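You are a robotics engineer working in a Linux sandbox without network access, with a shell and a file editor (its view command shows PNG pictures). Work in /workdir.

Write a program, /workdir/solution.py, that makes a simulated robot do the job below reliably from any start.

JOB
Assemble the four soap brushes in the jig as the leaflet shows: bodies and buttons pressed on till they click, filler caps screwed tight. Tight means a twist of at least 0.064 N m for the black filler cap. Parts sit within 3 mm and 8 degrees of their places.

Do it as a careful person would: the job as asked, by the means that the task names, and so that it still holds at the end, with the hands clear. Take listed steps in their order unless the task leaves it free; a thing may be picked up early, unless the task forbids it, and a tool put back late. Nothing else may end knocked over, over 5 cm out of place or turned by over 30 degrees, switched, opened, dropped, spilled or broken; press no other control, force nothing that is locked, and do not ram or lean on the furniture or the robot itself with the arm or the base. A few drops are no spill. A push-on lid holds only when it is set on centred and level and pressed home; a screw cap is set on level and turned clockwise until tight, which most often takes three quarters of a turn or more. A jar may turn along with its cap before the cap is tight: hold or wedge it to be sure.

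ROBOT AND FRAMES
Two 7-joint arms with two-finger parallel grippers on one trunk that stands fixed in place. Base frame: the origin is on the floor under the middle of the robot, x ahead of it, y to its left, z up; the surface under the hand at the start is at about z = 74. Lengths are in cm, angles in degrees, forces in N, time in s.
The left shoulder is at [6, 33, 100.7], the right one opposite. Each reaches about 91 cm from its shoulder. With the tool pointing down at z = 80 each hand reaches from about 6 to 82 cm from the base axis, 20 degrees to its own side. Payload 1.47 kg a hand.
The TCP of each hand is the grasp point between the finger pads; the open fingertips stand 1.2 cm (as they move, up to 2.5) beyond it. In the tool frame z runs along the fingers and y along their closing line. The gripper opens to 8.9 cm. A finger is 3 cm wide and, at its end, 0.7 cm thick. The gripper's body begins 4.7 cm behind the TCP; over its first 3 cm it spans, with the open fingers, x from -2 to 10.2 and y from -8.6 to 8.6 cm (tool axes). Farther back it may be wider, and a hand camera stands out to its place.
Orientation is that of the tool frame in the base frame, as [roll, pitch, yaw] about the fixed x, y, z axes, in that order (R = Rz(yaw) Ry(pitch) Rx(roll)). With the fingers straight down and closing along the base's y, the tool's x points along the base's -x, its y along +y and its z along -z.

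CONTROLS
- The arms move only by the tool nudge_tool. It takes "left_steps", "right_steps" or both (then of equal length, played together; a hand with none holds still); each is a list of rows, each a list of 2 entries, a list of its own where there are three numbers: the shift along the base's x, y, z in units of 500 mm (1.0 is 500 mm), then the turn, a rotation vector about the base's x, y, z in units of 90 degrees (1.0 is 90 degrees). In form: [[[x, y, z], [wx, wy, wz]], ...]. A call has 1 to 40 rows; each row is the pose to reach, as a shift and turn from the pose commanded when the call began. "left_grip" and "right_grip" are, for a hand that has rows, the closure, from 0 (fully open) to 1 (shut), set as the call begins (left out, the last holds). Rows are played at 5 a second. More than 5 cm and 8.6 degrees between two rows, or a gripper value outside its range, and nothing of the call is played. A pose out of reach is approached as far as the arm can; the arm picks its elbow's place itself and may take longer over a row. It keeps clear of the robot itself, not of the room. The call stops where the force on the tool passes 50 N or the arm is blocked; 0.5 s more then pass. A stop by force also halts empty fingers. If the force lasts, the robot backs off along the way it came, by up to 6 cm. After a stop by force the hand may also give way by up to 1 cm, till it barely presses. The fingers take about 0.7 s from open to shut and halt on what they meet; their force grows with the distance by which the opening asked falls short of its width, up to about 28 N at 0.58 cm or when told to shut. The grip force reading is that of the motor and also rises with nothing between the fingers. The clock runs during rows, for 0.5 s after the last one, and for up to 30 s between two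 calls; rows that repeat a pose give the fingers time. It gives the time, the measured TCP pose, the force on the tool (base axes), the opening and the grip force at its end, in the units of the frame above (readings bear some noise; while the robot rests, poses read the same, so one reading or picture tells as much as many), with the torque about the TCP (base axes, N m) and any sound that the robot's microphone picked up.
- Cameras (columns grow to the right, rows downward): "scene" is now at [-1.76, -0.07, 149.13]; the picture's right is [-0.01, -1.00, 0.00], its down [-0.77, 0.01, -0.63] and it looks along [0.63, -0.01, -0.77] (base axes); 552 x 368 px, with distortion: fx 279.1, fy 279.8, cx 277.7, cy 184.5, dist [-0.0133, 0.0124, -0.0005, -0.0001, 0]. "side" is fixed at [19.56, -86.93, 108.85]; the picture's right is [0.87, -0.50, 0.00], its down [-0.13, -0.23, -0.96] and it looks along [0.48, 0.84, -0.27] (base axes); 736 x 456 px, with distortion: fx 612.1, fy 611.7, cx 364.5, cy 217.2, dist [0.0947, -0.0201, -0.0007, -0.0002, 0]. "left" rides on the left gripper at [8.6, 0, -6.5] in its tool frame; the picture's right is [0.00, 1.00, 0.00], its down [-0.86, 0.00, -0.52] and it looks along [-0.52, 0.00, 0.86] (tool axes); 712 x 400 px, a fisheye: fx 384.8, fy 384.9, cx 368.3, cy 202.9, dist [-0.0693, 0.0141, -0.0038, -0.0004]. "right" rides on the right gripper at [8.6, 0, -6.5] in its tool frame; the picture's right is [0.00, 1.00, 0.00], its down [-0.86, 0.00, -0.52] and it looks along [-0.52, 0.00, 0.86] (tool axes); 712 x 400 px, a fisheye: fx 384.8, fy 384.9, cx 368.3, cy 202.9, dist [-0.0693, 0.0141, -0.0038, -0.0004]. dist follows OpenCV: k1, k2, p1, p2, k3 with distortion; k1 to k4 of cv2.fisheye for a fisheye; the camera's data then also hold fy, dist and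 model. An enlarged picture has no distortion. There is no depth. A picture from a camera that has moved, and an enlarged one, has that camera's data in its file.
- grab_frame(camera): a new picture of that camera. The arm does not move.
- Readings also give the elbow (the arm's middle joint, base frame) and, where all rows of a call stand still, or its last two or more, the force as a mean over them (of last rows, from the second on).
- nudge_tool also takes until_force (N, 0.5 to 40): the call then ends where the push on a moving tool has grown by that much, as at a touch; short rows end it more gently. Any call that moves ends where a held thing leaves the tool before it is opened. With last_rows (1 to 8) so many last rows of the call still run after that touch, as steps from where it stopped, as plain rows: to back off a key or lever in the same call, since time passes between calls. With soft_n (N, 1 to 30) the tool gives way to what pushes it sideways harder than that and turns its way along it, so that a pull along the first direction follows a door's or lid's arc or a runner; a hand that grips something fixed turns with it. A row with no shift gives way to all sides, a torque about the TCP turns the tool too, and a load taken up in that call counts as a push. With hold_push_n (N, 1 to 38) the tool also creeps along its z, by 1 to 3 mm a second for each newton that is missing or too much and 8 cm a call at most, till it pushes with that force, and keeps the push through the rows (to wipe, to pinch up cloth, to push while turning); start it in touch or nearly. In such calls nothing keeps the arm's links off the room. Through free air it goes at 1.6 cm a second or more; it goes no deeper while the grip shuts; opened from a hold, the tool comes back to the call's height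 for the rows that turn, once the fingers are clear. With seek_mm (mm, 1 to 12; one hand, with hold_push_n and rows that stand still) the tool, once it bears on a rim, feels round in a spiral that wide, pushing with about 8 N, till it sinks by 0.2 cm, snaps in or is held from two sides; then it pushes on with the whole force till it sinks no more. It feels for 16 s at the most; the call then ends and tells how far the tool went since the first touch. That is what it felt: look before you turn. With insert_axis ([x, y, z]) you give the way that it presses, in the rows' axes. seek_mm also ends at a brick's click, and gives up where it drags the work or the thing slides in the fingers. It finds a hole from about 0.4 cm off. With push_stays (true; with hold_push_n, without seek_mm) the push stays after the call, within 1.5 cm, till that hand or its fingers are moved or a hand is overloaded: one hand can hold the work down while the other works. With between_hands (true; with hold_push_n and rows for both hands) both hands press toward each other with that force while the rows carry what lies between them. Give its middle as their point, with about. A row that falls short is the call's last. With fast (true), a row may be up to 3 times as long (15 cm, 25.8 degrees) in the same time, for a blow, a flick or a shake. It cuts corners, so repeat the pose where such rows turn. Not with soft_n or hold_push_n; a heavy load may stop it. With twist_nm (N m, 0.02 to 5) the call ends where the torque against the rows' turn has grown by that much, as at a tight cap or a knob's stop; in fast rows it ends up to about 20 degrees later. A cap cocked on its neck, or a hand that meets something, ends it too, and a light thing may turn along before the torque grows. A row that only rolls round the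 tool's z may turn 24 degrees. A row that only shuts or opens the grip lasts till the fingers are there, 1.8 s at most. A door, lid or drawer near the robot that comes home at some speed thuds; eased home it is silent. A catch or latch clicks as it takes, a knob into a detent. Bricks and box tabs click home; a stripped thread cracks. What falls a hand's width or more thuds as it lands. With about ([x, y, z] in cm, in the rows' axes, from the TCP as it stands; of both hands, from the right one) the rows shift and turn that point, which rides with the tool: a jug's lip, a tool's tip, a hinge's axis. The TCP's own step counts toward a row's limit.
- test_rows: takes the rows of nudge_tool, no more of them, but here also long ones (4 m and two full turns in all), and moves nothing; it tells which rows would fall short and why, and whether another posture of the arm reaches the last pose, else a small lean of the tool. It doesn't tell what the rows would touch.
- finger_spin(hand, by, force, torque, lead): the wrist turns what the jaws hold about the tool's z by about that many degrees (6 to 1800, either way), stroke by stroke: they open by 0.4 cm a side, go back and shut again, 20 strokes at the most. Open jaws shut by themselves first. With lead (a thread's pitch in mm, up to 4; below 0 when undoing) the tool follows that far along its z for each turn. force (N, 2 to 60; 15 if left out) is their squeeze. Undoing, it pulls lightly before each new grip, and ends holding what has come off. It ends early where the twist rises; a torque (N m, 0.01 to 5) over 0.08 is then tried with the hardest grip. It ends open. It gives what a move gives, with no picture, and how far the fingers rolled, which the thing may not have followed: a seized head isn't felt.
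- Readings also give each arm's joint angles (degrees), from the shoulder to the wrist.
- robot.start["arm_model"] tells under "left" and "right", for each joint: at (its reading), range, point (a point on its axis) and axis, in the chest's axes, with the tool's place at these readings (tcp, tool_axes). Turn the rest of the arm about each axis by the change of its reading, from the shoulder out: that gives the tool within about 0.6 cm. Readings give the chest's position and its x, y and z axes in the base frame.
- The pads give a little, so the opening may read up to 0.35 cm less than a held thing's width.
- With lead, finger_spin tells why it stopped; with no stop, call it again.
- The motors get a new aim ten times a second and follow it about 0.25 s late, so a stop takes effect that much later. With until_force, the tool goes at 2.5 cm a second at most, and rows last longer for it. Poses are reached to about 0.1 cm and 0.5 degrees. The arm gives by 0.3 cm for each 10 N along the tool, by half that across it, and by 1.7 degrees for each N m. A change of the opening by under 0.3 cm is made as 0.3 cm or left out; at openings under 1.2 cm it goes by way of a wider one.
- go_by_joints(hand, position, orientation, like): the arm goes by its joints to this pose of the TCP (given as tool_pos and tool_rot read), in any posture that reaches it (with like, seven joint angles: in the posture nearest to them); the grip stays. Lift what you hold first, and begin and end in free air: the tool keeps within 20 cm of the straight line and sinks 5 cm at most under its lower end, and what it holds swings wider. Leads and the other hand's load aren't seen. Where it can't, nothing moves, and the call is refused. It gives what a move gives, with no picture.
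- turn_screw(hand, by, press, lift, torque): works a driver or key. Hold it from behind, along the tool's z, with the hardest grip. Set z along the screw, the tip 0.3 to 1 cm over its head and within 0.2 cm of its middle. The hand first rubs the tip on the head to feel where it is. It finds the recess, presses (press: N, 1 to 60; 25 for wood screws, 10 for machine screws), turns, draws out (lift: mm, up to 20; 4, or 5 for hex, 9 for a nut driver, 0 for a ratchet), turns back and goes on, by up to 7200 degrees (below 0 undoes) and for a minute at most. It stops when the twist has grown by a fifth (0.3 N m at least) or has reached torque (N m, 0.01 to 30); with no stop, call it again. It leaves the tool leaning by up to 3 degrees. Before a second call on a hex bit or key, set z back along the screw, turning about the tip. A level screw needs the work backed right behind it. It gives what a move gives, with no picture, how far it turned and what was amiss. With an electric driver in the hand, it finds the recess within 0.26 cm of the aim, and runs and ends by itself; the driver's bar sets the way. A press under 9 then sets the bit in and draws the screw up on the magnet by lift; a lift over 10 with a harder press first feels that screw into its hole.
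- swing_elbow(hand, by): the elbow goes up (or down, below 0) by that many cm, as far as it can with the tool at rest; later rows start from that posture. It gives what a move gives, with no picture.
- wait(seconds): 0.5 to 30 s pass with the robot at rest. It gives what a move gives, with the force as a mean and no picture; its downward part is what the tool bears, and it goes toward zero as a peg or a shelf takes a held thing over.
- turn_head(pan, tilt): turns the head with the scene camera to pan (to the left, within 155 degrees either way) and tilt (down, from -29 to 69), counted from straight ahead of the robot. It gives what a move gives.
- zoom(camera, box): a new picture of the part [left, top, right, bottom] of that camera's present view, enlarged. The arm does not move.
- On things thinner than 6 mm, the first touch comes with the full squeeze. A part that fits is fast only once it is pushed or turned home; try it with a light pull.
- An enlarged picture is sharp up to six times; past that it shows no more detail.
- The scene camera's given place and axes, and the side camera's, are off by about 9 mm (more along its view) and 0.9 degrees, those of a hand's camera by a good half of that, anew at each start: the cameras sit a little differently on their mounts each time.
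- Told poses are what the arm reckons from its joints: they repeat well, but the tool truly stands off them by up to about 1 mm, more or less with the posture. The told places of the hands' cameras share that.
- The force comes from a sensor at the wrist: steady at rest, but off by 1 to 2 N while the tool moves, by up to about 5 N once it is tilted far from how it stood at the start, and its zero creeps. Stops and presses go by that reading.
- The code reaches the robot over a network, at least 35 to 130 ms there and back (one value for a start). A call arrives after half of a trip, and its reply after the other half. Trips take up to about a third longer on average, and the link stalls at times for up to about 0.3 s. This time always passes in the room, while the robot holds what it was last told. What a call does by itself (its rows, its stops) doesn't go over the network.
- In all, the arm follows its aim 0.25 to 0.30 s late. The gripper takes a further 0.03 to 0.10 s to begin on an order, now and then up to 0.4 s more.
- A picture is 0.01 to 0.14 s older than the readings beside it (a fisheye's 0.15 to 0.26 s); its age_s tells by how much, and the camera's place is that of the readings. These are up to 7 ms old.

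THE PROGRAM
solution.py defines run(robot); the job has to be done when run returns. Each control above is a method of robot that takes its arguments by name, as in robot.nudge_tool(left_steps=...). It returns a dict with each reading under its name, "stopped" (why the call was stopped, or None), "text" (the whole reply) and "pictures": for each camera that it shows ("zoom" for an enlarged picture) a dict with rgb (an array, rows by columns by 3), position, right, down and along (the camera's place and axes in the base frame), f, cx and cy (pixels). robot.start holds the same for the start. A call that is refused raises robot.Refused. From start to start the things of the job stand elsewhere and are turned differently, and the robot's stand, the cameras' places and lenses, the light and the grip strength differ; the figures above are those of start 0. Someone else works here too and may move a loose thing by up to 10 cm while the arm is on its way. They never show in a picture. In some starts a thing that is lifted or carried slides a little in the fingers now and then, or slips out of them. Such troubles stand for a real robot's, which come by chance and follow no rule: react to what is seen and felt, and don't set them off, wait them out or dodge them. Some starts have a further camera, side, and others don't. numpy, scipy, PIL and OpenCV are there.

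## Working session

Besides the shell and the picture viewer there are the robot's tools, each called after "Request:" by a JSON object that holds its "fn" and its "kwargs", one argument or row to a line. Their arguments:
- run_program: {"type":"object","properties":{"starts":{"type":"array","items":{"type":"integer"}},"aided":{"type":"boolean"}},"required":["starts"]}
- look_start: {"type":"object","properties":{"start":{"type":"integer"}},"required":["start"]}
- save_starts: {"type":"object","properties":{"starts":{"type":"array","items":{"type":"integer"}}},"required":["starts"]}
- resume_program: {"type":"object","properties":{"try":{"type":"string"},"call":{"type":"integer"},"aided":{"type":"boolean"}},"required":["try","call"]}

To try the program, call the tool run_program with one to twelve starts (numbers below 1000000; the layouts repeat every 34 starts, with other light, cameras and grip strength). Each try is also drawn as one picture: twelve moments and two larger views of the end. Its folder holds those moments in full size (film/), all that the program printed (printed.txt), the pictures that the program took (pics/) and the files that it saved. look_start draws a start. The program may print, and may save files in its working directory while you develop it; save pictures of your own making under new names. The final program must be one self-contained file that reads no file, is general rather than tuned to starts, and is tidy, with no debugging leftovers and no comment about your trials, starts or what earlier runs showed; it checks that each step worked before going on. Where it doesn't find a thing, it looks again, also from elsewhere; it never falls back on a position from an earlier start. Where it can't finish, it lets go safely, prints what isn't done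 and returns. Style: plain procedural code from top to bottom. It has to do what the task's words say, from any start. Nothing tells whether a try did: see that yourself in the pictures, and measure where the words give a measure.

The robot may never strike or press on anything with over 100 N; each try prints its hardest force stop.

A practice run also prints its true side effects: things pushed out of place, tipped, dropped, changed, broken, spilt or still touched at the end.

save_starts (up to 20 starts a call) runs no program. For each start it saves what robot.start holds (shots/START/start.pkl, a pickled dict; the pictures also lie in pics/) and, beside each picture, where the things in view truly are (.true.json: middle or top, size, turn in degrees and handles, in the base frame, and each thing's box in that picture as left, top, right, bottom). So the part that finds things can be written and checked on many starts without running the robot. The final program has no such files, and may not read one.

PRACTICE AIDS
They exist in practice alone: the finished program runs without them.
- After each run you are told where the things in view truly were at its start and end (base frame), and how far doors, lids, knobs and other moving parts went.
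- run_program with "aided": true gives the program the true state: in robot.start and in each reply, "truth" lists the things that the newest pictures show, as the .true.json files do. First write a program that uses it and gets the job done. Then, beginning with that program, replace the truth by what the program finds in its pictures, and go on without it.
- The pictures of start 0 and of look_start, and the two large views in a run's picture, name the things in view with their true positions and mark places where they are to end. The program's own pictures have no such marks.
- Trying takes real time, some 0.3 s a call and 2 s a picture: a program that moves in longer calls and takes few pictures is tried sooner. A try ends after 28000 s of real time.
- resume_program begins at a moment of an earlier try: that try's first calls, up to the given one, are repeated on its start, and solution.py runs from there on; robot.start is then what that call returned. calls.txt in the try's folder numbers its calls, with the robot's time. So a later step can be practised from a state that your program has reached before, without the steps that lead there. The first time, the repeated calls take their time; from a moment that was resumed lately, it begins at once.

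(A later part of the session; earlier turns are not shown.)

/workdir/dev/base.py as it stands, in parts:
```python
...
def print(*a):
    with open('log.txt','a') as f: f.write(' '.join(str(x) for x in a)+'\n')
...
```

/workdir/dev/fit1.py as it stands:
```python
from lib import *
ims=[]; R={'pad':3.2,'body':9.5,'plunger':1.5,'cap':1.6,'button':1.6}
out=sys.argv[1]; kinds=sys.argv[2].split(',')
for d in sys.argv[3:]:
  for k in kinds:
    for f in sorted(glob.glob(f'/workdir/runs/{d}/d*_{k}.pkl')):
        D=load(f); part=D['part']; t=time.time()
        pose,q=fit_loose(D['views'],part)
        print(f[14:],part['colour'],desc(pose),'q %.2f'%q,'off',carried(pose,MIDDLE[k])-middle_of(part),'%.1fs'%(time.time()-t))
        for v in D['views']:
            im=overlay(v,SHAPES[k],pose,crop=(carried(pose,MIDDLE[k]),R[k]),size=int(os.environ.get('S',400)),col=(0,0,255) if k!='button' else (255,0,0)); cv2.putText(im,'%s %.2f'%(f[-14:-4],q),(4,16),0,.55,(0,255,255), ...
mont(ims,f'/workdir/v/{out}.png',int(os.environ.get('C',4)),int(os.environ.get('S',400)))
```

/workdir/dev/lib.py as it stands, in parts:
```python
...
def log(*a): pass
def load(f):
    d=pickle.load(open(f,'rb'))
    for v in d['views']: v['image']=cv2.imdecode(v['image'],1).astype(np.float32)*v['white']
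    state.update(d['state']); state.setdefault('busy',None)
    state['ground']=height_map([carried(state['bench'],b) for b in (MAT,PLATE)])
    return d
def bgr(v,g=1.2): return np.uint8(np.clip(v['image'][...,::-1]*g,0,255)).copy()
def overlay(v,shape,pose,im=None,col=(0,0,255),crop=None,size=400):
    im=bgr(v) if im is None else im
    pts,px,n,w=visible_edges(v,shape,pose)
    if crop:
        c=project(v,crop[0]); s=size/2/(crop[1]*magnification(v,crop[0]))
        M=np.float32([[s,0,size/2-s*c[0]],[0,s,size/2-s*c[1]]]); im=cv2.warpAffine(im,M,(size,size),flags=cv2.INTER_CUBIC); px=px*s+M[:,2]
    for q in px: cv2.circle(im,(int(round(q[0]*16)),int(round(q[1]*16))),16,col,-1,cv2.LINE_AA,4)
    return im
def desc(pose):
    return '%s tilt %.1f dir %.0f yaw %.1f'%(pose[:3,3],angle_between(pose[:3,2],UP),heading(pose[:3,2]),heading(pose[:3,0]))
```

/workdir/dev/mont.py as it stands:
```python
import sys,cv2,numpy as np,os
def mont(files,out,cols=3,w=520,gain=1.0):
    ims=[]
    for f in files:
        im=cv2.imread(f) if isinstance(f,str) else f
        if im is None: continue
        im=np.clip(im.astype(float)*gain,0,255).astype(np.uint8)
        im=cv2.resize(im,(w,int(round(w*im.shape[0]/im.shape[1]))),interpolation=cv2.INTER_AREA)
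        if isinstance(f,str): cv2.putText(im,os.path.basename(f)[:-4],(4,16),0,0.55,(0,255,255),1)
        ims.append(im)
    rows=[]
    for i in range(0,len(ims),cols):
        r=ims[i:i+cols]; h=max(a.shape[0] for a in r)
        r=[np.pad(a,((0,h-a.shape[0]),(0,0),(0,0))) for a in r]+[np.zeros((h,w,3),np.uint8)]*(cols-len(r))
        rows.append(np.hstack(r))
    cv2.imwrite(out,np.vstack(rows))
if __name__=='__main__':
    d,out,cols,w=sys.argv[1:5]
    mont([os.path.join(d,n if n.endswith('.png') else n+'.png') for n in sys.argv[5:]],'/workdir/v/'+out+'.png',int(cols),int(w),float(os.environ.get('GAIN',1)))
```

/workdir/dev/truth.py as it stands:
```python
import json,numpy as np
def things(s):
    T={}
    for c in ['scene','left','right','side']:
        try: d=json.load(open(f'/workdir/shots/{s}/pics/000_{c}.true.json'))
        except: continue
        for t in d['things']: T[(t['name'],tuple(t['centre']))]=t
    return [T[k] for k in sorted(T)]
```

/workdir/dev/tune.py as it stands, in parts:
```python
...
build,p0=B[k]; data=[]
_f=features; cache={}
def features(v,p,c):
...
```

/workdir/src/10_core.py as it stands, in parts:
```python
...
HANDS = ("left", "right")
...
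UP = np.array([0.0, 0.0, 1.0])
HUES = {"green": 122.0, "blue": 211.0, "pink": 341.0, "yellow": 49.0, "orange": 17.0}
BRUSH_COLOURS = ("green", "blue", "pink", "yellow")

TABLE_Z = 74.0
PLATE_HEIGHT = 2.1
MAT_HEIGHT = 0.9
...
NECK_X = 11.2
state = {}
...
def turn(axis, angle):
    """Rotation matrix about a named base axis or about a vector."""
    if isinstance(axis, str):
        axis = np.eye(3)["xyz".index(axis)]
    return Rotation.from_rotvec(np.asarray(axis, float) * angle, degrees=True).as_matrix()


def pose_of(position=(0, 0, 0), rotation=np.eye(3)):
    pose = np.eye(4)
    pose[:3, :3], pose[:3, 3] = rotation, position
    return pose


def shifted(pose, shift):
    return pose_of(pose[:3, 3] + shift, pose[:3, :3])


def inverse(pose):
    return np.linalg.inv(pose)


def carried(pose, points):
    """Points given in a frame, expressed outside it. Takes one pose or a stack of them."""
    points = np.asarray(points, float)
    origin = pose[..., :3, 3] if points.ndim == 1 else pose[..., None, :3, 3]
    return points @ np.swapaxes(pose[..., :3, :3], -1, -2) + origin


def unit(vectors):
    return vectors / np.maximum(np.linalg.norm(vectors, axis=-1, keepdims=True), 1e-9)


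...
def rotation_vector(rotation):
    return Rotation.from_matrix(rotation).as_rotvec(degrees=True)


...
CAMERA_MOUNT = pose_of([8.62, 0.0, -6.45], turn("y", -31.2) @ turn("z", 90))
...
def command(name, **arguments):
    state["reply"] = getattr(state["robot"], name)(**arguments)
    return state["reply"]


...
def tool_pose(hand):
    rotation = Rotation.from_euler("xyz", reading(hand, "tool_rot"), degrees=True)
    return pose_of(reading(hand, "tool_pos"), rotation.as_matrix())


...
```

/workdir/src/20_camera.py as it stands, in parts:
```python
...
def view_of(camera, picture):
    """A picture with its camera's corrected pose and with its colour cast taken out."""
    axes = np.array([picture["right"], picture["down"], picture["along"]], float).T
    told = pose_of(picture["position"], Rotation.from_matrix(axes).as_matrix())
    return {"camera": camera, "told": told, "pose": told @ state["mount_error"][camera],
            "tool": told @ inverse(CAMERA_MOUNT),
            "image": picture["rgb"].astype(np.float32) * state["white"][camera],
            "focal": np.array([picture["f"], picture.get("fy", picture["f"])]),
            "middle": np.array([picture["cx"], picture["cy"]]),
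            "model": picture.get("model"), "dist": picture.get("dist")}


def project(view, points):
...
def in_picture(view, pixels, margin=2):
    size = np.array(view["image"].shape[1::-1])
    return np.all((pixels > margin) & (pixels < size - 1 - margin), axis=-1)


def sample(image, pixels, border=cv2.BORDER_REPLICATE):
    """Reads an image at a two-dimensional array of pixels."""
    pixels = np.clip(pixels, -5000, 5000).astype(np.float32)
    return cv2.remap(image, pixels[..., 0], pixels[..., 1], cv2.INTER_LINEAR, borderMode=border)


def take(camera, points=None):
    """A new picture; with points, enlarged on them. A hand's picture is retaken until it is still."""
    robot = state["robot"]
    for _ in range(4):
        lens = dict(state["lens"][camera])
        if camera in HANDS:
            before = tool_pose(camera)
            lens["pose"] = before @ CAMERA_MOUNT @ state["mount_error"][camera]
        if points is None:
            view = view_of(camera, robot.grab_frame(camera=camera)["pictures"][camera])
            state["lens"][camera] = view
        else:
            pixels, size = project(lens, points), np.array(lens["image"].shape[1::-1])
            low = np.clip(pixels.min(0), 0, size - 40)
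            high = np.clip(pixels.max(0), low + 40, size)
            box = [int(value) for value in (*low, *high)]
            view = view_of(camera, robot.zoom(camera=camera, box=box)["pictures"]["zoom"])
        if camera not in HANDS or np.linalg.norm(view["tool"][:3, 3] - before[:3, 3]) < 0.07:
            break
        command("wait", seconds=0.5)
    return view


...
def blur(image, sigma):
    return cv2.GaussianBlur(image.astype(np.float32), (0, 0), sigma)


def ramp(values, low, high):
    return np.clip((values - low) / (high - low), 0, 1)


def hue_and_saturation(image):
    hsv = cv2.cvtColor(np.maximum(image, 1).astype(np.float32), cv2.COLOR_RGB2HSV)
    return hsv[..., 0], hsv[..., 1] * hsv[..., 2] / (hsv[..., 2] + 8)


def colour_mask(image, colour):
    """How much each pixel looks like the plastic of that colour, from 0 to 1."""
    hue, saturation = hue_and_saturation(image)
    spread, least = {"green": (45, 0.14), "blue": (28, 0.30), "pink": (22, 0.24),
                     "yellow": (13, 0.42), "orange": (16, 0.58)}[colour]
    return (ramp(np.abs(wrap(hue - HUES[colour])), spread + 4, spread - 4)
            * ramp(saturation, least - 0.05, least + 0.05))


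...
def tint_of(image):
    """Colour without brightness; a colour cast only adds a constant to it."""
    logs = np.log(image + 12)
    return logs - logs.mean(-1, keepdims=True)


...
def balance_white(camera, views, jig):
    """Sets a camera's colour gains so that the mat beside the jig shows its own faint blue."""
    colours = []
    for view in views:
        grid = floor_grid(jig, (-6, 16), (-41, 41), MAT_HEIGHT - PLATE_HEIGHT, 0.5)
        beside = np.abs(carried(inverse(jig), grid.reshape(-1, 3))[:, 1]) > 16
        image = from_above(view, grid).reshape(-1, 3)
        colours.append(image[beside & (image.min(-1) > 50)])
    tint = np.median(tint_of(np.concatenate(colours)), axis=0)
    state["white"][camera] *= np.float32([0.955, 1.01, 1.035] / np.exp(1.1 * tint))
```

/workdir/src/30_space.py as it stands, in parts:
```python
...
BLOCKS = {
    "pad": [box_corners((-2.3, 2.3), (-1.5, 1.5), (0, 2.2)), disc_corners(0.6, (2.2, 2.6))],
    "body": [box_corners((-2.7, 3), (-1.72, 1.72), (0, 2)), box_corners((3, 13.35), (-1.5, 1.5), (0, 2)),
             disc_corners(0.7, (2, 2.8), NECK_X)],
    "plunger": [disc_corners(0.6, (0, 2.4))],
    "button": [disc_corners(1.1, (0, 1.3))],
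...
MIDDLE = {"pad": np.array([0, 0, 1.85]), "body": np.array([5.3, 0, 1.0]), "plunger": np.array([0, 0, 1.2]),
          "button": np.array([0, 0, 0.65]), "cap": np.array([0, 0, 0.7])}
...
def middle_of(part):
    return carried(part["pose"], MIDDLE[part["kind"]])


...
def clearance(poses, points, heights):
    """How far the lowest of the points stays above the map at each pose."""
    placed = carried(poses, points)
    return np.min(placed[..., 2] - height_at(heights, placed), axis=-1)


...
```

```bash
cd /workdir && cat > src/35_shapes.py <<'EOF'


# ---------------------------------------------------------------- the parts' edges
# Edges are a table with one row for each bit of edge: its point, its direction, the normals of the
# two faces that meet there, its weight if both faces are seen, and its weight if only one is.

def circle(radius, x=0.0):
    angles = np.radians(np.arange(0, 360, 10))
    return np.column_stack([x + radius * np.cos(angles), radius * np.sin(angles), 0 * angles])


def mirrored(half):
    """A closed outline from the corners of its half on the +y side, listed from +x to -x."""
    return np.array([[x, y, 0] for x, y in half] + [[x, -y, 0] for x, y in half[::-1]], float)


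def rim(outline, inset, z, slopes, crease=1.0, silhouette=1.0):
    """A level edge round an outline. The slopes are the elevations of its faces' normals."""
    rows = []
    for start, end in zip(outline, np.roll(outline, -1, 0)):
        length, along = np.linalg.norm(end - start), unit(end - start)
        outward, count = np.cross(along, UP), int(length / 0.25) + 1
        faces = [np.cos(slope) * outward + np.sin(slope) * UP for slope in np.radians(slopes)]
        for share in (np.arange(count) + 0.5) / count:
            point = start + (end - start) * share - inset * outward + z * UP
            rows.append([*point, *along, *faces[0], *faces[1], crease * length / count, silhouette * length / count])
    return np.array(rows)


def flank(outline, low, high):
    """The upright edges at an outline's corners; they count where they are part of the silhouette."""
    outward = np.cross(unit(np.roll(outline, -1, 0) - outline), UP)
    count = int((high - low) / 0.15) + 1
    return np.array([[*(corner + (low + (high - low) * share) * UP), *UP, *before, *after, 0, (high - low) / count]
                     for corner, before, after in zip(outline, np.roll(outward, 1, 0), outward)
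                     for share in (np.arange(count) + 0.5) / count])


def drum(outline, low, high, bevels, crease):
    """An upright prism with a bevel at its lower and at its upper edge."""
    foot, top = bevels
    return np.vstack([rim(outline, foot, low, (-90, -45), crease), rim(outline, 0, low + foot, (-45, 0), 0),
                      flank(outline, low + foot, high - top),
                      rim(outline, 0, high - top, (0, 45), crease), rim(outline, top, high, (45, 90), crease)])


PAD_OUTLINE = mirrored([(2.29, 1.38), (2.17, 1.5), (-2.17, 1.5), (-2.29, 1.38)])
BODY_OUTLINE = mirrored([(13.4, 0.45), (13.1, 1.15), (12.2, 1.5), (9.0, 1.5), (6.0, 1.3), (3.6, 1.35), (1.85, 1.7),
                         (-1.7, 1.7), (-2.45, 1.2), (-2.7, 0.3)])
WINDOW_OUTLINE = mirrored([(9.25, 0.45), (8.9, 0.8), (4.85, 0.8), (4.5, 0.45)])
EDGES = {
    "pad": np.vstack([drum(PAD_OUTLINE, 1.53, 2.18, (0.1, 0.1), 0.02), rim(circle(0.43), 0, 2.6, (90, 90), 0.5)]),
    "body": np.vstack([drum(BODY_OUTLINE, 0, 1.98, (0.1, 0.06), 0.05), rim(WINDOW_OUTLINE, 0, 2.0, (90, 90), 0.3),
                       rim(circle(0.68), 0, 2.0, (90, 90), 1.0), rim(circle(0.41, NECK_X), 0, 2.8, (90, 90), 3.0)]),
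    "plunger": np.vstack([drum(circle(0.6), 0, 2.4, (0.12, 0.08), 0.4)]
                         + [rim(circle(0.6), 0, z, (0, 0), 0.3) for z in (0.6, 0.75)]),
    "button": np.vstack([drum(circle(1.1), 0, 1.28, (0.04, 0.04), 0.1), rim(circle(0.65), 0, 0, (-90, -90), 1.5)]),
    "cap": np.vstack([drum(circle(1.08), 0, 1.39, (0.02, 0.03), 0.2), rim(circle(0.71), 0, 0, (-90, -90), 1.5)]),
}


def model_of(kind, colour, xs=(-9, 99), above=-1.0):
    """What the fit needs to know of a part, or of the piece of it within xs and above a height."""
    edges = EDGES[kind]
    edges = edges[(edges[:, 0] > xs[0]) & (edges[:, 0] < xs[1]) & (edges[:, 2] > above)]
    low, high = edges[:, :3].min(0), edges[:, :3].max(0)
    return {"edges": edges, "middle": (low + high) / 2, "size": np.linalg.norm(high - low),
            "colour": "orange" if kind == "button" else colour}


# ---------------------------------------------------------------- fitting edges to pictures

def magnification(view, points):
    """Pixels for each cm at the points."""
    return view["focal"][0] / ((points - view["pose"][:3, 3]) @ view["pose"][:3, 2])


def visible_edges(view, edges, pose):
    """The points, pixels, normals in the picture and weights of the bits of edge that face a camera."""
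    sight = carried(inverse(pose), view["pose"][:3, 3]) - edges[:, :3]
    facing = sum(np.sum(edges[:, start:start + 3] * sight, axis=1) > 0 for start in (6, 9))
    weights = np.choose(facing, [0, edges[:, 13], edges[:, 12]])
    edges, weights = edges[weights > 0], weights[weights > 0]
    points = carried(pose, edges[:, :3])
    pixels = project(view, points)
    along = project(view, points + 0.01 * edges[:, 3:6] @ pose[:3, :3].T) - pixels
    weights = weights * np.linalg.norm(along, axis=1) / (0.01 * magnification(view, points))
    return points, pixels, unit(along[:, ::-1] * [1, -1]), weights


def features(view, point, colour):
    """The picture as smooth channels in which a change of colour counts more than one of brightness."""
    if view.get("features for", "") != colour:
        logs = np.log(blur(view["image"], max(0.012 * magnification(view, point), 0.8)) + 20)
        level = logs.mean(-1, keepdims=True)
        view.update({"features for": colour, "features": 2.9 * (logs - level) + (0.45 if colour else 0.85) * level})
    return view["features"]


def edge_field(view, point, colour, cell):
    """A small picture of how clearly edges run at each angle, and its scale."""
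    scale = 1 / (cell * magnification(view, point))
    fine = cv2.resize(features(view, point, colour), None, fx=2 * scale, fy=2 * scale, interpolation=cv2.INTER_AREA)
    down, right = np.gradient(fine, axis=(0, 1))
    double = np.stack([np.sum(right ** 2 - down ** 2, -1), np.sum(2 * right * down, -1)], -1)
    field = double / (np.linalg.norm(double, axis=-1, keepdims=True) + 0.045 ** 2)
    if colour:
        mask = cv2.resize(colour_mask(view["image"], colour), field.shape[1::-1], interpolation=cv2.INTER_AREA)
        field *= cv2.dilate(mask, np.ones((5, 5)))[..., None]
    return cv2.resize(blur(field, 1.6), None, fx=0.5, fy=0.5, interpolation=cv2.INTER_AREA), scale


def search_poses(views, model, rotations, middles, count, handicap=0.0):
    """The few poses, among these rotations and places of the model's middle, that best explain the pictures."""
    centre, cell = middles.mean((0, 1)), np.interp(model["size"], [4, 16], [0.07, 0.13])
    fields = [edge_field(view, centre, model["colour"], cell) for view in views]
    places = [(project(view, middles) + 0.5) * scale - 0.5 for view, (_, scale) in zip(views, fields)]
    found = []
    for rotation in rotations:
        score, pose = -handicap, pose_of(centre - rotation @ model["middle"], rotation)
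        for view, (field, scale), place in zip(views, fields, places):
            _, pixels, normals, weights = visible_edges(view, model["edges"], pose)
            offsets = np.int32(np.rint((pixels - project(view, centre)) * scale)).clip(-150, 150)
            reach = int(np.abs(offsets).max(initial=1))
            template = np.zeros((2 * reach + 1, 2 * reach + 1, 2), np.float32)
            double = np.column_stack([normals[:, 0] ** 2 - normals[:, 1] ** 2, 2 * normals[:, 0] * normals[:, 1]])
            np.add.at(template, (offsets[:, 1] + reach, offsets[:, 0] + reach), double * weights[:, None])
            padded = cv2.copyMakeBorder(field, reach, reach, reach, reach, cv2.BORDER_CONSTANT)
            match = cv2.matchTemplate(padded, template, cv2.TM_CCORR)
            score = score + sample(match, place, cv2.BORDER_CONSTANT) - 0.15 * weights.sum()
        found.append((score.max(), shifted(pose, middles.reshape(-1, 3)[score.argmax()] - centre)))
    return [pose for _, pose in sorted(found, key=lambda entry: -entry[0])[:count]]


def edge_gaps(view, model, pose, reach):
    """For each visible bit of edge: how far off the nearest clear edge in the picture is, and how clear."""
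    channels = features(view, carried(pose, model["middle"]), model["colour"])
    points, pixels, normals, weights = visible_edges(view, model["edges"], pose)
    offsets, zoom = np.linspace(-reach, reach, 41), magnification(view, points)[:, None, None]
    line = pixels[:, None] + normals[:, None] * offsets[:, None] * zoom
    steps = [0.02 * zoom * direction[:, None] for direction in (normals, normals[:, ::-1] * [1, -1])]
    across, along = (np.linalg.norm(sample(channels, line + step) - sample(channels, line - step), axis=-1)
                     for step in steps)
    summit = (across >= np.roll(across, 1, 1)) & (across >= np.roll(across, -1, 1)) & (np.abs(offsets) < reach)
    clear = np.maximum(across - along, 0) * summit * in_picture(view, pixels)[:, None]
    nearest = np.argmax(np.sqrt(clear) * np.exp(-(offsets / reach) ** 2), axis=1)
    clear = clear[np.arange(len(points)), nearest]
    return points, normals / zoom[:, 0], weights, offsets[nearest], clear ** 2 / (clear ** 2 + 0.06 ** 2)


def refine_pose(views, model, pose, expected=None, spread=(3, 3, 3, 60, 60, 60), axes=np.eye(3)):
    """Moves a pose onto the edges in the pictures. Returns it with the matched and the whole length of edge.

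    The spread tells by how much, along and about the axes, it is likely to differ from the expected pose.
    """
    expected, middle = pose if expected is None else expected, model["middle"]
    stiffness = 0.03 / np.array(spread)[:, None] * np.kron(np.eye(2), axes.T)
    for reach in (0.25, 0.25, 0.18, 0.18, 0.12, 0.12, 0.08, 0.06, 0.06, 0.06):
        centre, rows, gaps, trust, whole = carried(pose, middle), [], [], [], 0.0
        for view in views:
            points, normals, weights, offsets, clear = edge_gaps(view, model, pose, reach)
            slopes = np.column_stack([np.sum((project(view, points + 0.01 * axis) - project(view, points)) * normals, 1)
                                      for axis in np.eye(3)]) / 0.01
            rows.append(np.hstack([slopes, np.radians(np.cross(points - centre, slopes))]))
            gaps.append(offsets)
            trust.append(weights * clear)
            whole += weights.sum()
        rows, gaps, trust = np.vstack(rows), np.concatenate(gaps), np.concatenate(trust)
        back = np.concatenate([carried(expected, middle) - centre, rotation_vector(expected[:3, :3] @ pose[:3, :3].T)])
        change = np.zeros(6)
        for _ in range(4):
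            root = np.sqrt(trust / (1 + ((gaps - rows @ change) / (0.3 * reach)) ** 2))
            change = np.linalg.lstsq(np.vstack([rows * root[:, None], stiffness]),
                                     np.concatenate([gaps * root, stiffness @ back]), rcond=None)[0]
        rotation = turn(change[3:], 1) @ pose[:3, :3]
        pose = pose_of(centre + change[:3] - rotation @ middle, rotation)
    return pose, np.sum(trust * np.exp(-(gaps / 0.05) ** 2)), whole


def lattice(centre, spans, step, axes=np.eye(3)):
    """Points round a centre, as an array with one row for each column of them."""
    ticks = [np.arange(-round(span / step), round(span / step) + 1) * step for span in spans]
    return centre + np.stack(np.meshgrid(*ticks), -1).reshape(-1, len(ticks[2]), 3) @ axes.T


def fit_near(view, model, expected, spans, spread, axes=np.eye(3), pitches=(0,)):
    """The pose near an expected one that a picture shows, and the share of the edges that match."""
    rotations = [turn(axes[:, 1], pitch) @ expected[:3, :3] for pitch in pitches]
    middles = lattice(carried(expected, model["middle"]), spans, 0.07, axes)
    starts = [expected] + search_poses([view], model, rotations, middles, 2)
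    pose, matched, whole = max((refine_pose([view], model, start, expected, spread, axes) for start in starts),
                               key=lambda fit: fit[1])
    return pose, matched / whole


def leanings(tilts, step):
    """Rotations that lean the z axis by these angles, in directions about a step apart."""
    return [turn("z", yaw) @ turn("y", tilt) @ turn("z", -yaw) for tilt in tilts
            for yaw in np.linspace(0, 360, max(1, round(360 * np.sin(np.radians(tilt)) / step)), endpoint=False)]


def likely_rotations(kind, toppled):
    """The ways in which a part may stand; for pads and bodies either the upright or the toppled ways."""
    if kind == "body":
        leans = [turn("x", roll) for roll in (30, -30, 90, -90, 180)] if toppled else leanings([0], 1) + [
            turn("y", pitch) for pitch in (-9, 9)]
        return [turn("z", yaw) @ lean for yaw in range(0, 360, 3) for lean in leans]
    if kind == "pad":
        leans = leanings((55, 90, 165) if toppled else (0, 17, 34), 22)
        return [lean @ turn("z", spin) for lean in leans for spin in range(0, 180, 15 if toppled else 9)]
    return leanings(range(0, 181, 15), 15)


def fit_loose(views, part, slack):
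    """The pose of a loose part within slack of its rough place, and the share of the edges that match."""
    kind, model, fits = part["kind"], model_of(part["kind"], part["colour"]), []
    middles = lattice(middle_of(part) + 0.4 * UP, (slack, slack, 1.0 + slack / 4), 0.08 + slack / 70)
    handicap = np.zeros(middles.shape[:2], np.float32)
    for other in state["parts"]:
        if other["measured"] and other["kind"] == kind and other is not part and not part["colour"]:
            handicap += 9 * (np.linalg.norm(middles - middle_of(other), axis=-1) < 1.0)
    ground = cv2.erode(state["ground"], np.ones((9, 9)))
    for toppled in (False, True) if part["colour"] else (False,):
        for start in search_poses(views, model, likely_rotations(kind, toppled), middles, 6, handicap):
            flip = pose_of(model["middle"]) @ pose_of(rotation=turn("x", 180)) @ pose_of(-model["middle"])
            for pose in (start,) if part["colour"] else (start, start @ flip):
                pose, matched, whole = refine_pose(views, model, pose)
                sunk = ramp(-clearance(pose, np.vstack(BLOCKS[kind]), ground), 0.35, 1.0)
                fits.append((pose, matched / whole - 0.4 * sunk, matched - (0.45 + sunk) * whole))
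        pose, share, _ = max(fits, key=lambda fit: fit[2])
        if share > 0.6:
            break
    return pose, share
EOF
python - <<'EOF'
s=open('/workdir/dev/lib.py').read()
s=s.replace("    state.update(d['state']);","    for p in d['state'].get('parts',[]): p.setdefault('measured',False)\n    state.update(d['state']);")
open('/workdir/dev/lib.py','w').write(s)
for f in ('fit1','fit2'):
    s=open(f'/workdir/dev/{f}.py').read().replace('SHAPES','EDGES').replace("fit_loose(D['views'],part)","fit_loose(D['views'],part,1.7)")
    open(f'/workdir/dev/{f}.py','w').write(s)
EOF
python dev/fit1.py a pad,plunger,cap,button,body 011_start0 011_start3 | cut -c5-
```

```text
start0/d004_pad.pkl pink [ 76.43 -46.94  77.71] tilt 158.9 dir 112 yaw -77.5 q 0.16 off [-1.43 -1.89  0.16] 4.7s
start0/d007_pad.pkl green [ 73.74 -34.02  74.93] tilt 1.4 dir -97 yaw 65.9 q 0.73 off [0.05 0.   0.05] 2.0s
start0/d010_pad.pkl yellow [ 73.47 -25.76  74.85] tilt 0.2 dir 37 yaw 0.0 q 0.84 off [ 0.2  -0.14 -0.03] 2.0s
start0/d015_pad.pkl blue [ 78.   -19.09  74.86] tilt 0.5 dir 21 yaw 145.2 q 0.81 off [-0.77  0.18  0.89] 2.0s
start0/d005_plunger.pkl None [ 51.1  -38.72  74.11] tilt 0.3 dir 59 yaw 1.3 q 0.87 off [-0.25  0.19  0.13] 1.1s
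start0/d006_plunger.pkl None [ 45.09 -34.05  74.09] tilt 0.4 dir 43 yaw 3.2 q 0.87 off [-0.09  0.1   0.11] 1.2s
start0/d016_plunger.pkl None [ 86.25 -10.85  74.22] tilt 86.3 dir 91 yaw 0.4 q 0.28 off [ 0.4   1.75 -0.88] 1.0s
start0/d017_plunger.pkl None [86.85  9.39 77.02] tilt 90.5 dir 90 yaw -0.0 q 0.36 off [1.05 0.81 1.83] 1.1s
start0/d003_cap.pkl None [ 58.36 -46.16  75.49] tilt 179.2 dir -127 yaw 62.4 q 0.87 off [-0.09  0.07  0.12] 1.0s
start0/d008_cap.pkl None [ 55.49 -32.71  75.02] tilt 2.9 dir -22 yaw -6.7 q 0.77 off [ 0.92 -0.24  0.15] 1.1s
start0/d011_cap.pkl None [ 45.6  -24.14  74.07] tilt 1.0 dir -30 yaw -11.8 q 0.83 off [ 0.45 -0.25  0.1 ] 1.0s
start0/d014_cap.pkl None [ 58.03 -19.95  74.98] tilt 0.9 dir -128 yaw 19.1 q 0.80 off [ 0.24 -0.16  0.1 ] 1.0s
start0/d002_button.pkl None [ 69.21 -46.5   73.96] tilt 0.6 dir -89 yaw -4.8 q 0.92 off [ 0.19 -0.12 -0.02] 1.1s
start0/d009_button.pkl None [ 63.7  -30.54  74.89] tilt 0.8 dir 27 yaw -2.7 q 0.93 off [ 0.36 -0.18  0.01] 1.1s
start0/d012_button.pkl None [ 63.39 -22.26  74.86] tilt 1.0 dir 3 yaw -10.0 q 0.91 off [ 0.47 -0.19 -0.02] 1.1s
start0/d013_button.pkl None [ 53.46 -20.97  73.99] tilt 0.5 dir 43 yaw -9.5 q 0.89 off [ 0.45 -0.23  0.01] 1.1s
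start0/d018_body.pkl blue [61.07 18.55 74.93] tilt 0.0 dir -149 yaw 0.1 q 0.83 off [ 0.35 -0.24  0.06] 4.1s
start0/d019_body.pkl yellow [61.07 24.57 74.89] tilt 0.5 dir -89 yaw 0.2 q 0.84 off [ 0.46 -0.35  0.01] 4.2s
start0/d020_body.pkl green [61.67 31.4  74.88] tilt 0.7 dir -77 yaw -178.1 q 0.80 off [ 0.56 -0.23  0.01] 4.1s
start0/d021_body.pkl pink [61.07 36.56 74.86] tilt 0.7 dir -84 yaw 0.2 q 0.75 off [ 0.48 -0.04 -0.03] 4.1s
start3/d003_pad.pkl green [ 76.81 -28.39  74.52] tilt 18.5 dir -89 yaw 169.5 q 0.86 off [-0.32 -0.14  0.45] 1.9s
start3/d006_pad.pkl yellow [ 84.63 -21.53  74.33] tilt 12.5 dir 0 yaw -4.0 q 0.89 off [-0.44 -0.19  0.31] 1.9s
start3/d007_pad.pkl pink [ 77.47 -15.62  74.83] tilt 0.9 dir 20 yaw 93.0 q 0.92 off [ 0.4  -0.31 -0.05] 1.8s
start3/d012_pad.pkl blue [87.84 -4.85 73.91] tilt 1.7 dir -47 yaw 44.4 q 0.88 off [ 0.3  -0.37 -0.06] 1.7s
start3/d005_plunger.pkl None [ 67.42 -25.34  74.86] tilt 0.5 dir 46 yaw 174.6 q 0.82 off [-0.48 -0.07 -0.01] 1.0s
start3/d015_plunger.pkl None [58.06 -0.02 74.03] tilt 0.2 dir 150 yaw -4.7 q 0.80 off [-0.36 -0.04  0.05] 1.0s
start3/d016_plunger.pkl None [50.69  1.01 74.01] tilt 0.4 dir -42 yaw -178.7 q 0.74 off [-0.36 -0.08  0.04] 0.9s
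start3/d018_plunger.pkl None [60.15 37.21 74.47] tilt 90.1 dir 90 yaw 0.3 q -0.13 off [ 0.9   1.78 -0.71] 1.0s
start3/d002_cap.pkl None [ 69.72 -31.4   74.  ] tilt 0.8 dir -117 yaw -1.0 q 0.75 off [ 0.22 -0.31  0.03] 1.0s
start3/d010_cap.pkl None [62.84 -6.3  74.88] tilt 3.3 dir -11 yaw -10.9 q 0.76 off [ 0.35 -0.24  0.  ] 1.0s
start3/d013_cap.pkl None [59.36 -3.85 74.68] tilt 34.5 dir 178 yaw 176.2 q 0.70 off [-0.3   0.01  0.58] 1.0s
start3/d014_cap.pkl None [59.82 -1.54 75.08] tilt 68.1 dir -180 yaw 21.8 q 0.55 off [0.11 0.38 0.67] 1.0s
start3/d004_button.pkl None [ 56.15 -27.41  74.06] tilt 1.9 dir 8 yaw 12.7 q 0.86 off [ 0.38 -0.41  0.08] 1.0s
start3/d008_button.pkl None [ 58.27 -12.79  73.89] tilt 4.5 dir -53 yaw -9.9 q 0.80 off [ 0.55 -0.29 -0.09] 1.0s
start3/d009_button.pkl None [ 68.91 -12.03  74.81] tilt 1.6 dir 16 yaw -1.2 q 0.89 off [ 0.63 -0.3  -0.06] 1.0s
start3/d011_button.pkl None [67.82 -5.02 74.82] tilt 2.0 dir 23 yaw -12.9 q 0.90 off [ 0.67 -0.27 -0.06] 1.0s
start3/d017_body.pkl blue [65.88 33.77 75.  ] tilt 1.7 dir -91 yaw 0.2 q 0.79 off [0.38 0.14 0.13] 4.1s
start3/d019_body.pkl yellow [65.91 39.72 75.07] tilt 1.5 dir -96 yaw 0.3 q 0.78 off [0.54 0.16 0.21] 4.0s
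start3/d020_body.pkl green [65.87 45.65 74.89] tilt 0.2 dir -2 yaw 0.2 q 0.57 off [ 0.44  0.08 -0.  ] 9.9s
start3/d021_body.pkl pink [65.87 51.75 77.08] tilt 176.5 dir -43 yaw 0.3 q 0.68 off [0.6  0.21 0.44] 10.1s
```

```bash
cd /workdir && cat > dev/fit2.py <<'EOF'
from lib import *
ims=[]; R={'pad':3.4,'body':9.5,'plunger':2,'cap':2.4,'button':2}
out=sys.argv[1]; S=int(os.environ.get('S',450))
for f in sys.argv[2:]:
    f=glob.glob('/workdir/runs/'+f+'*')[0]
    D=load(f); part=D['part']; k=part['kind']
    pose,q=fit_loose(D['views'],part,D.get('slack',1.7))
    print(f[14:],desc(pose),'q %.2f'%q)
    for v in D['views']:
        ims.append(overlay(v,EDGES[k],pose,im=bgr(v,2 if k=='cap' else 1.2),crop=(carried(pose,MIDDLE[k]),R[k]*float(os.environ.get('Z',1))),size=S,col=(0,0,255) if k!='button' else (255,0,0)))
mont(ims,f'/workdir/v/{out}.png',int(os.environ.get('C',4)),S)
EOF
python dev/fit2.py a 011_start3/d014 011_start3/d013 011_start3/d020 011_start3/d021; python - <<'EOF'
import sys; sys.path.insert(0,'/workdir/dev')
from lib import *
for t in things(3):
    if 'cap' in t['name'] or 'body' in t['name'] or 'pad' in t['name']: print(t['name'],t['centre'],t['tilt'],t['yaw'],t['foot_top_z'])
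EOF
head -3 runs/011_start3/log.txt | cut -c1-250; grep -a body runs/011_start3/log.txt | cut -c1-200
```

```text
011_start3/d014_cap.pkl [59.82 -1.54 75.08] tilt 68.1 dir -180 yaw 21.8 q 0.55
011_start3/d013_cap.pkl [59.36 -3.85 74.68] tilt 34.5 dir 178 yaw 176.2 q 0.70
011_start3/d020_body.pkl [65.87 45.65 74.89] tilt 0.2 dir -2 yaw 0.2 q 0.57
011_start3/d021_body.pkl [65.87 51.75 77.08] tilt 176.5 dir -43 yaw 0.3 q 0.68
black filler cap [54.2, -7.4, 74.7] 0 35.0 [74.0, 75.4]
black filler cap [58.9, -3.8, 75.2] 34 -1.0 [74.0, 76.4]
blue bristle pad [87.9, -4.9, 75.3] 0 -46.0 [74.0, 76.6]
blue brush body [71.3, 33.7, 76.3] 0 -90.0 [74.9, 77.7]
green bristle pad [76.8, -28.8, 75.8] 19 -102.0 [74.0, 77.7]
green brush body [71.3, 45.7, 76.3] 0 -90.0 [74.9, 77.7]
pink bristle pad [77.5, -15.6, 76.2] 0 3.0 [74.9, 77.5]
pink brush body [71.3, 51.7, 76.3] 0 -90.0 [74.9, 77.7]
yellow bristle pad [84.9, -21.5, 75.8] 14 -94.0 [74.0, 77.7]
  59.1 cal left (np.float64(0.2152587623865898), [4, 3, 4, 4, 2, 3]) [-0.03  0.16 -0.53] [0.09 0.34 0.12] [65.97 14.63 76.1 ] 0.25
  82.4 cal right (np.float64(0.14950944104629116), [4, 3, 4, 4, 2, 2]) [ 0.03 -0.25  0.22] [-0.17 -0.13  0.25] [65.98 14.55 76.07] 0.26
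  87.0 prepared True
 198.0 body blue left [70.79 33.62 75.87] 1 None [-35.5  48.2  55.3  75.5 -42.6  67.4  21.2]
 205.9 body blue left [70.79 33.62 75.87] 1 None [-35.   59.7  67.8  68.6 -46.6  77.2 -50.2]
 229.6 body yellow left [70.66 39.55 75.87] 1 None [-40.   48.5  54.8  74.5 -42.4  67.9  20.9]
 237.4 body yellow left [70.66 39.55 75.87] 1 None [-39.6  60.2  67.7  67.4 -46.8  77.7 -50.9]
 245.2 body green left [70.74 45.59 75.87] 1 None [-43.1  49.5  53.1  71.5 -41.8  68.2  19.9]
 252.4 body green left [70.74 45.59 75.87] 1 None [-99.5  47.3  79.1 126.7 -48.9  23.3 -12.2]
 259.6 body pink left [70.61 51.52 75.87] 1 None [-44.1  51.3  49.9  65.8 -40.3  69.8  18.1]
 266.6 body pink left [70.61 51.52 75.87] 1 None [-95.4  28.4  70.2 131.6 -50.6   9.6  13.7]
```

View /workdir/v/a.png

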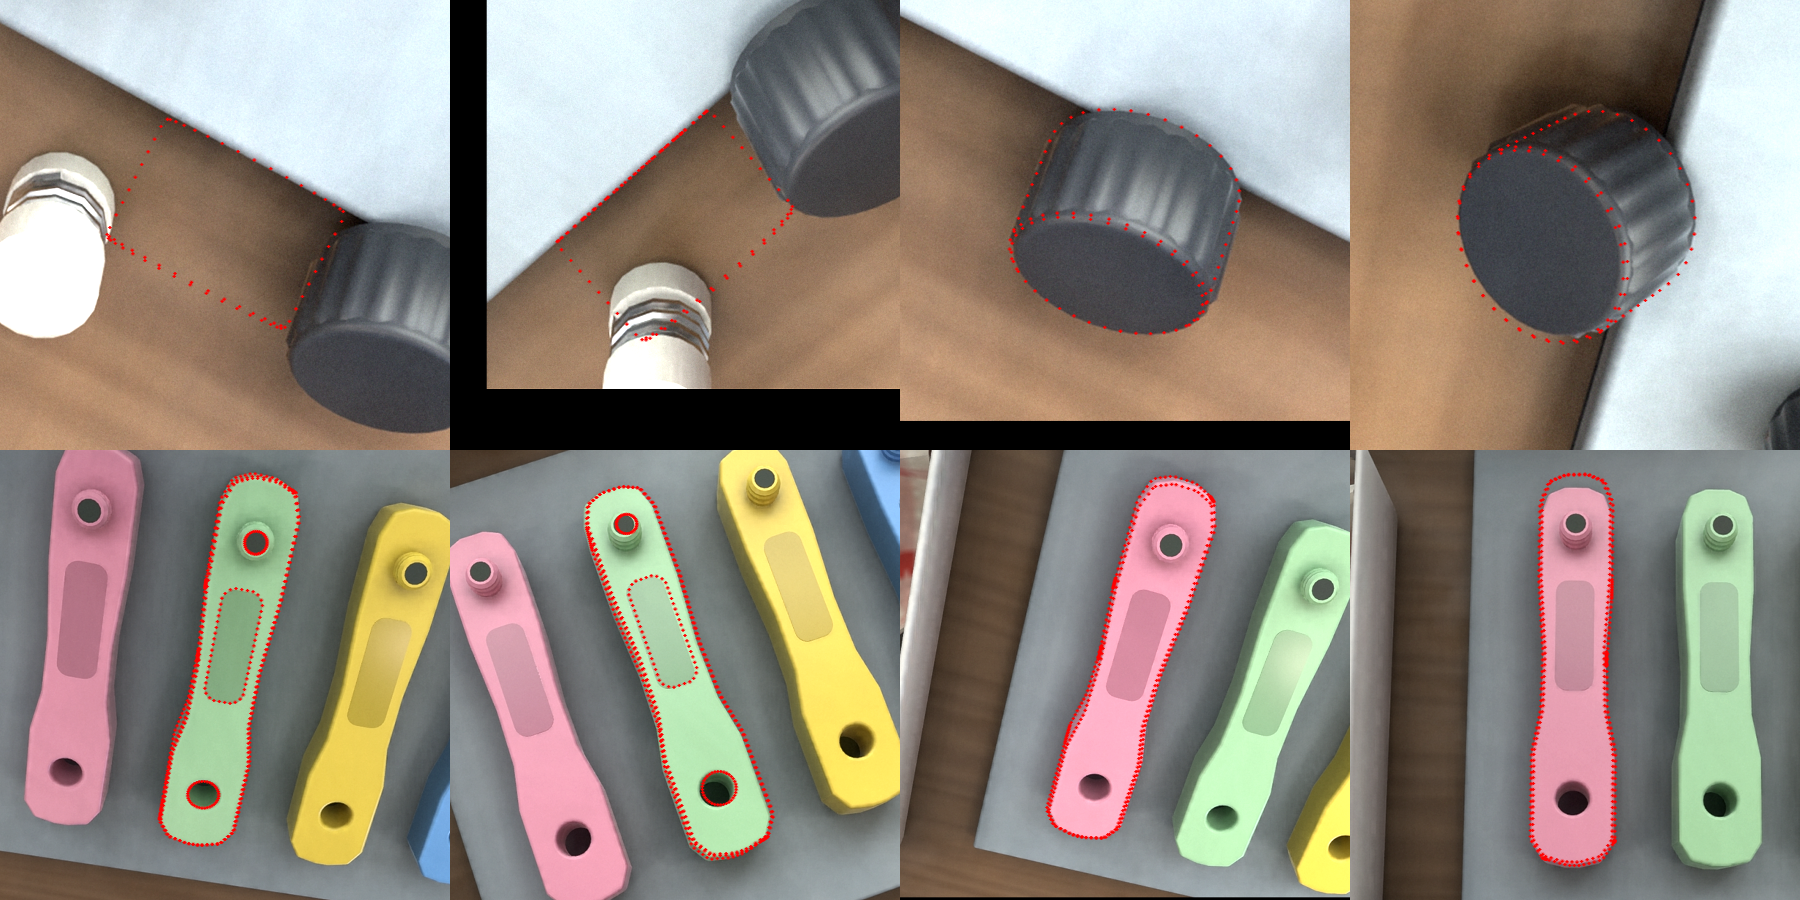

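```bash
cd /workdir && python - <<'EOF'
import re
def sub(f,a,b,n=1):
    s=open(f).read(); assert a in s,(f,a); open(f,'w').write(s.replace(a,b) if n==0 else s.replace(a,b,n))
c='src/20_camera.py'
sub(c,'''    hue, saturation = hue_and_saturation(image)
    spread''','''    hue, saturation = hue_and_saturation(image)
    if colour == "black":
        return ramp(image[..., 0], 105, 80) * ramp(image[..., 0] / (image[..., 2] + 6), 1.3, 1.1)
    if colour == "white":
        return ramp(image[..., 0], 70, 95) * ramp(saturation, 0.32, 0.22)
    spread''')
sub(c,'''    tint = np.median(tint_of(np.concatenate(colours)), axis=0)
    state["white"][camera] *= np.float32([0.955, 1.01, 1.035] / np.exp(1.1 * tint))''','''    mat = np.concatenate(colours)
    tint, level = np.median(tint_of(mat), axis=0), np.median(mat.mean(-1))
    state["white"][camera] *= np.float32([0.955, 1.01, 1.035] / np.exp(1.1 * tint) * 125 / level)''')
sub(c,'''so that the mat beside the jig shows its own faint blue."""''','''so that the mat beside the jig shows as a faintly blue mid grey."""''')
sub(c,'''            "tool": told @ inverse(CAMERA_MOUNT),\n''','')
sub(c,'''            before = tool_pose(camera)
            lens["pose"] = before @ CAMERA_MOUNT @ state["mount_error"][camera]''','''            lens["told"] = tool_pose(camera) @ state["mount"][camera]
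            lens["pose"] = lens["told"] @ state["mount_error"][camera]''')
sub(c,'''np.linalg.norm(view["tool"][:3, 3] - before[:3, 3]) < 0.07:
            break
''','''np.linalg.norm(view["told"][:3, 3] - lens["told"][:3, 3]) < 0.1:
            break
        log("not still", camera, view["told"][:3, 3] - lens["told"][:3, 3])
''')
sub(c,'''        command("wait", seconds=0.5)
    return view''','''        command("wait", seconds=0.5)
    if camera in HANDS: state.setdefault("mounts", []).append((camera, (inverse(tool_pose(camera)) @ view["told"])[:3, 3]))  # DEV
    return view''')
sub(c,'for _ in range(4):\n        lens','for _ in range(3):\n        lens')
f='src/35_shapes.py'
sub(f,'''    return {"edges": edges, "middle": (low + high) / 2, "size": np.linalg.norm(high - low),
            "colour": "orange" if kind == "button" else colour}''','''    return {"edges": edges, "colour": colour, "middle": (low + high) / 2, "size": np.linalg.norm(high - low)}''')
sub(f,'(0.45 if colour else 0.85) * level})','weight * level})')
sub(f,'''        level = logs.mean(-1, keepdims=True)
''','''        level, weight = logs.mean(-1, keepdims=True), 0.45 if colour in HUES else 0.85
''')
sub(f,'view.get("features for", "") != colour','view.get("features for") != colour')
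sub(f,'''    if colour:
        mask = cv2.resize(colour_mask(view["image"], colour), field.shape[1::-1], interpolation=cv2.INTER_AREA)
        field *= cv2.dilate(mask, np.ones((5, 5)))[..., None]
''','''    mask = colour_mask(cv2.resize(view["image"], field.shape[1::-1], interpolation=cv2.INTER_AREA), colour)
    field *= cv2.dilate(np.float32(mask), np.ones((7, 7)))[..., None]
''')
s=open(f).read(); s=s[:s.index('def fit_loose')]+'''def likeness(views, model, pose):
    """How much the inside of a part's outline shows the part's colour."""
    inside = carried(pose, (model["edges"][::7, :3] + model["middle"]) / 2)
    return np.mean([colour_mask(sample(view["image"], project(view, inside)[None]), model["colour"]) for view in views])


def judge_fit(views, part, model, pose):
    """The merit of a pose and the share of its edges that match. Each view may be a little off."""
    fits = [refine_pose([view], model, pose, spread=(0.05, 0.05, 0.05, 0.3, 0.3, 0.3)) for view in views]
    matched, whole = sum(fit[1] for fit in fits), sum(fit[2] for fit in fits)
    sunk = ramp(-clearance(pose, np.vstack(BLOCKS[part["kind"]]), state["lowest ground"]), 0.35, 1.0)
    unlike = ramp(likeness(views, model, pose), 0.5, 0.2) if part["kind"] in ROUND else 0.0
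    share = matched / whole - 0.4 * (sunk + unlike)
    return (share - 0.45) * whole, share


def fit_loose(views, part, slack):
    """The pose of a loose part within slack of its rough place, and the share of the edges that match."""
    kind, model, fits = part["kind"], model_of(part["kind"], part["colour"]), []
    middles = lattice(middle_of(part) + 0.4 * UP, (slack, slack, 1.0 + slack / 4), 0.08 + slack / 70)
    taken = np.zeros(middles.shape[:2], np.float32)
    for other in state["parts"]:
        if other["measured"] and other["colour"] == part["colour"] and other is not part:
            taken += 9 * (np.linalg.norm(middles - middle_of(other), axis=-1) < 1.0)
    flip = pose_of(model["middle"], turn("x", 180)) @ pose_of(-model["middle"])
    for toppled in (False,) if kind in ROUND else (False, True):
        for start in search_poses(views, model, likely_rotations(kind, toppled), middles, 5, taken):
            for pose in (start, start @ flip) if kind in ROUND else (start,):
                pose = refine_pose(views, model, pose)[0]
                fits.append((*judge_fit(views, part, model, pose), pose))
        _, share, pose = max(fits, key=lambda fit: fit[0])
        if share > 0.6:
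            break
    return pose, share
'''
open(f,'w').write(s)
sub('src/10_core.py','BRUSH_COLOURS = ("green", "blue", "pink", "yellow")\n','''BRUSH_COLOURS = ("green", "blue", "pink", "yellow")
KINDS = ("pad", "body", "plunger", "button", "cap")
ROUND = {"plunger": "white", "button": "orange", "cap": "black"}
''')
sub('dev/lib.py',"p.setdefault('measured',False)","p.setdefault('measured',False); p['colour']=ROUND.get(p['kind'],p['colour'])\n    if 'part' in d: d['part']['colour']=ROUND.get(d['part']['kind'],d['part']['colour'])")
sub('dev/lib.py',"    return d\n","    state['lowest ground']=cv2.erode(state['ground'],np.ones((9,9)))\n    return d\n")
sub('dev/fit1.py',"'q %.2f'%q,'off',carried(pose,MIDDLE[k])-middle_of(part),","'q %.2f like %.2f'%(q,likeness(D['views'],model_of(k,part['colour']),pose)),")
EOF
python dev/fit1.py a plunger,cap,body 011_start0 011_start3 | cut -c5-
```

```text
start0/d005_plunger.pkl white [ 51.1  -38.71  74.11] tilt 0.3 dir 54 yaw 1.5 q 0.88 like 0.93 1.4s
start0/d006_plunger.pkl white [ 45.09 -34.05  74.09] tilt 0.4 dir 43 yaw 3.2 q 0.88 like 0.91 1.4s
start0/d016_plunger.pkl white [ 86.24 -10.82  74.24] tilt 89.7 dir -90 yaw -0.0 q -0.12 like 0.00 1.3s
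start0/d017_plunger.pkl white [86.85  9.39 77.02] tilt 90.5 dir 90 yaw -0.0 q 0.36 like 0.98 1.4s
start0/d003_cap.pkl black [ 58.36 -46.16  75.49] tilt 179.1 dir -136 yaw -63.3 q 0.88 like 1.00 1.2s
start0/d008_cap.pkl black [ 55.55 -32.73  75.01] tilt 1.1 dir -149 yaw 2.7 q 0.77 like 1.00 1.3s
start0/d011_cap.pkl black [ 45.6  -24.14  74.07] tilt 1.1 dir -44 yaw -52.1 q 0.83 like 1.00 1.3s
start0/d014_cap.pkl black [ 58.03 -19.95  74.97] tilt 1.1 dir -151 yaw 17.9 q 0.80 like 1.00 1.3s
start0/d018_body.pkl blue [61.07 18.55 74.93] tilt 0.0 dir -160 yaw 0.1 q 0.86 like 0.83 4.6s
start0/d019_body.pkl yellow [61.07 24.57 74.89] tilt 0.5 dir -90 yaw 0.2 q 0.88 like 0.86 4.7s
start0/d020_body.pkl green [61.68 31.39 74.88] tilt 0.7 dir -76 yaw -178.1 q 0.85 like 0.88 4.7s
start0/d021_body.pkl pink [61.08 36.55 74.84] tilt 0.5 dir -86 yaw 0.2 q 0.83 like 0.90 4.7s
start3/d005_plunger.pkl white [ 67.42 -25.34  74.86] tilt 0.5 dir 46 yaw 174.6 q 0.86 like 0.96 1.4s
start3/d015_plunger.pkl white [58.05 -0.03 74.03] tilt 0.4 dir 72 yaw -176.6 q 0.89 like 0.96 1.3s
start3/d016_plunger.pkl white [50.69  1.01 74.01] tilt 0.4 dir -42 yaw -178.7 q 0.88 like 0.98 1.3s
start3/d018_plunger.pkl white [59.01 35.34 74.83] tilt 90.6 dir 90 yaw 0.5 q -0.12 like 0.00 1.4s
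start3/d002_cap.pkl black [ 69.73 -31.39  74.01] tilt 1.3 dir -113 yaw 3.3 q 0.81 like 1.00 1.3s
start3/d010_cap.pkl black [62.83 -6.32 74.89] tilt 3.6 dir 11 yaw -7.0 q 0.78 like 1.00 1.3s
start3/d013_cap.pkl black [59.36 -3.85 74.67] tilt 34.4 dir 179 yaw 1.6 q 0.81 like 1.00 1.3s
start3/d014_cap.pkl black [58.57 -3.   74.64] tilt 82.6 dir -82 yaw 5.6 q 0.45 like 1.00 1.2s
start3/d017_body.pkl blue [65.88 33.76 75.01] tilt 1.6 dir -92 yaw 0.2 q 0.82 like 1.00 4.5s
start3/d019_body.pkl yellow [65.91 39.72 75.07] tilt 1.4 dir -96 yaw 0.3 q 0.84 like 1.00 4.6s
start3/d020_body.pkl green [65.87 45.65 74.89] tilt 0.2 dir -13 yaw 0.2 q 0.83 like 0.93 4.7s
start3/d021_body.pkl pink [65.85 51.68 74.92] tilt 2.5 dir 85 yaw 0.1 q 0.79 like 0.90 4.9s
```

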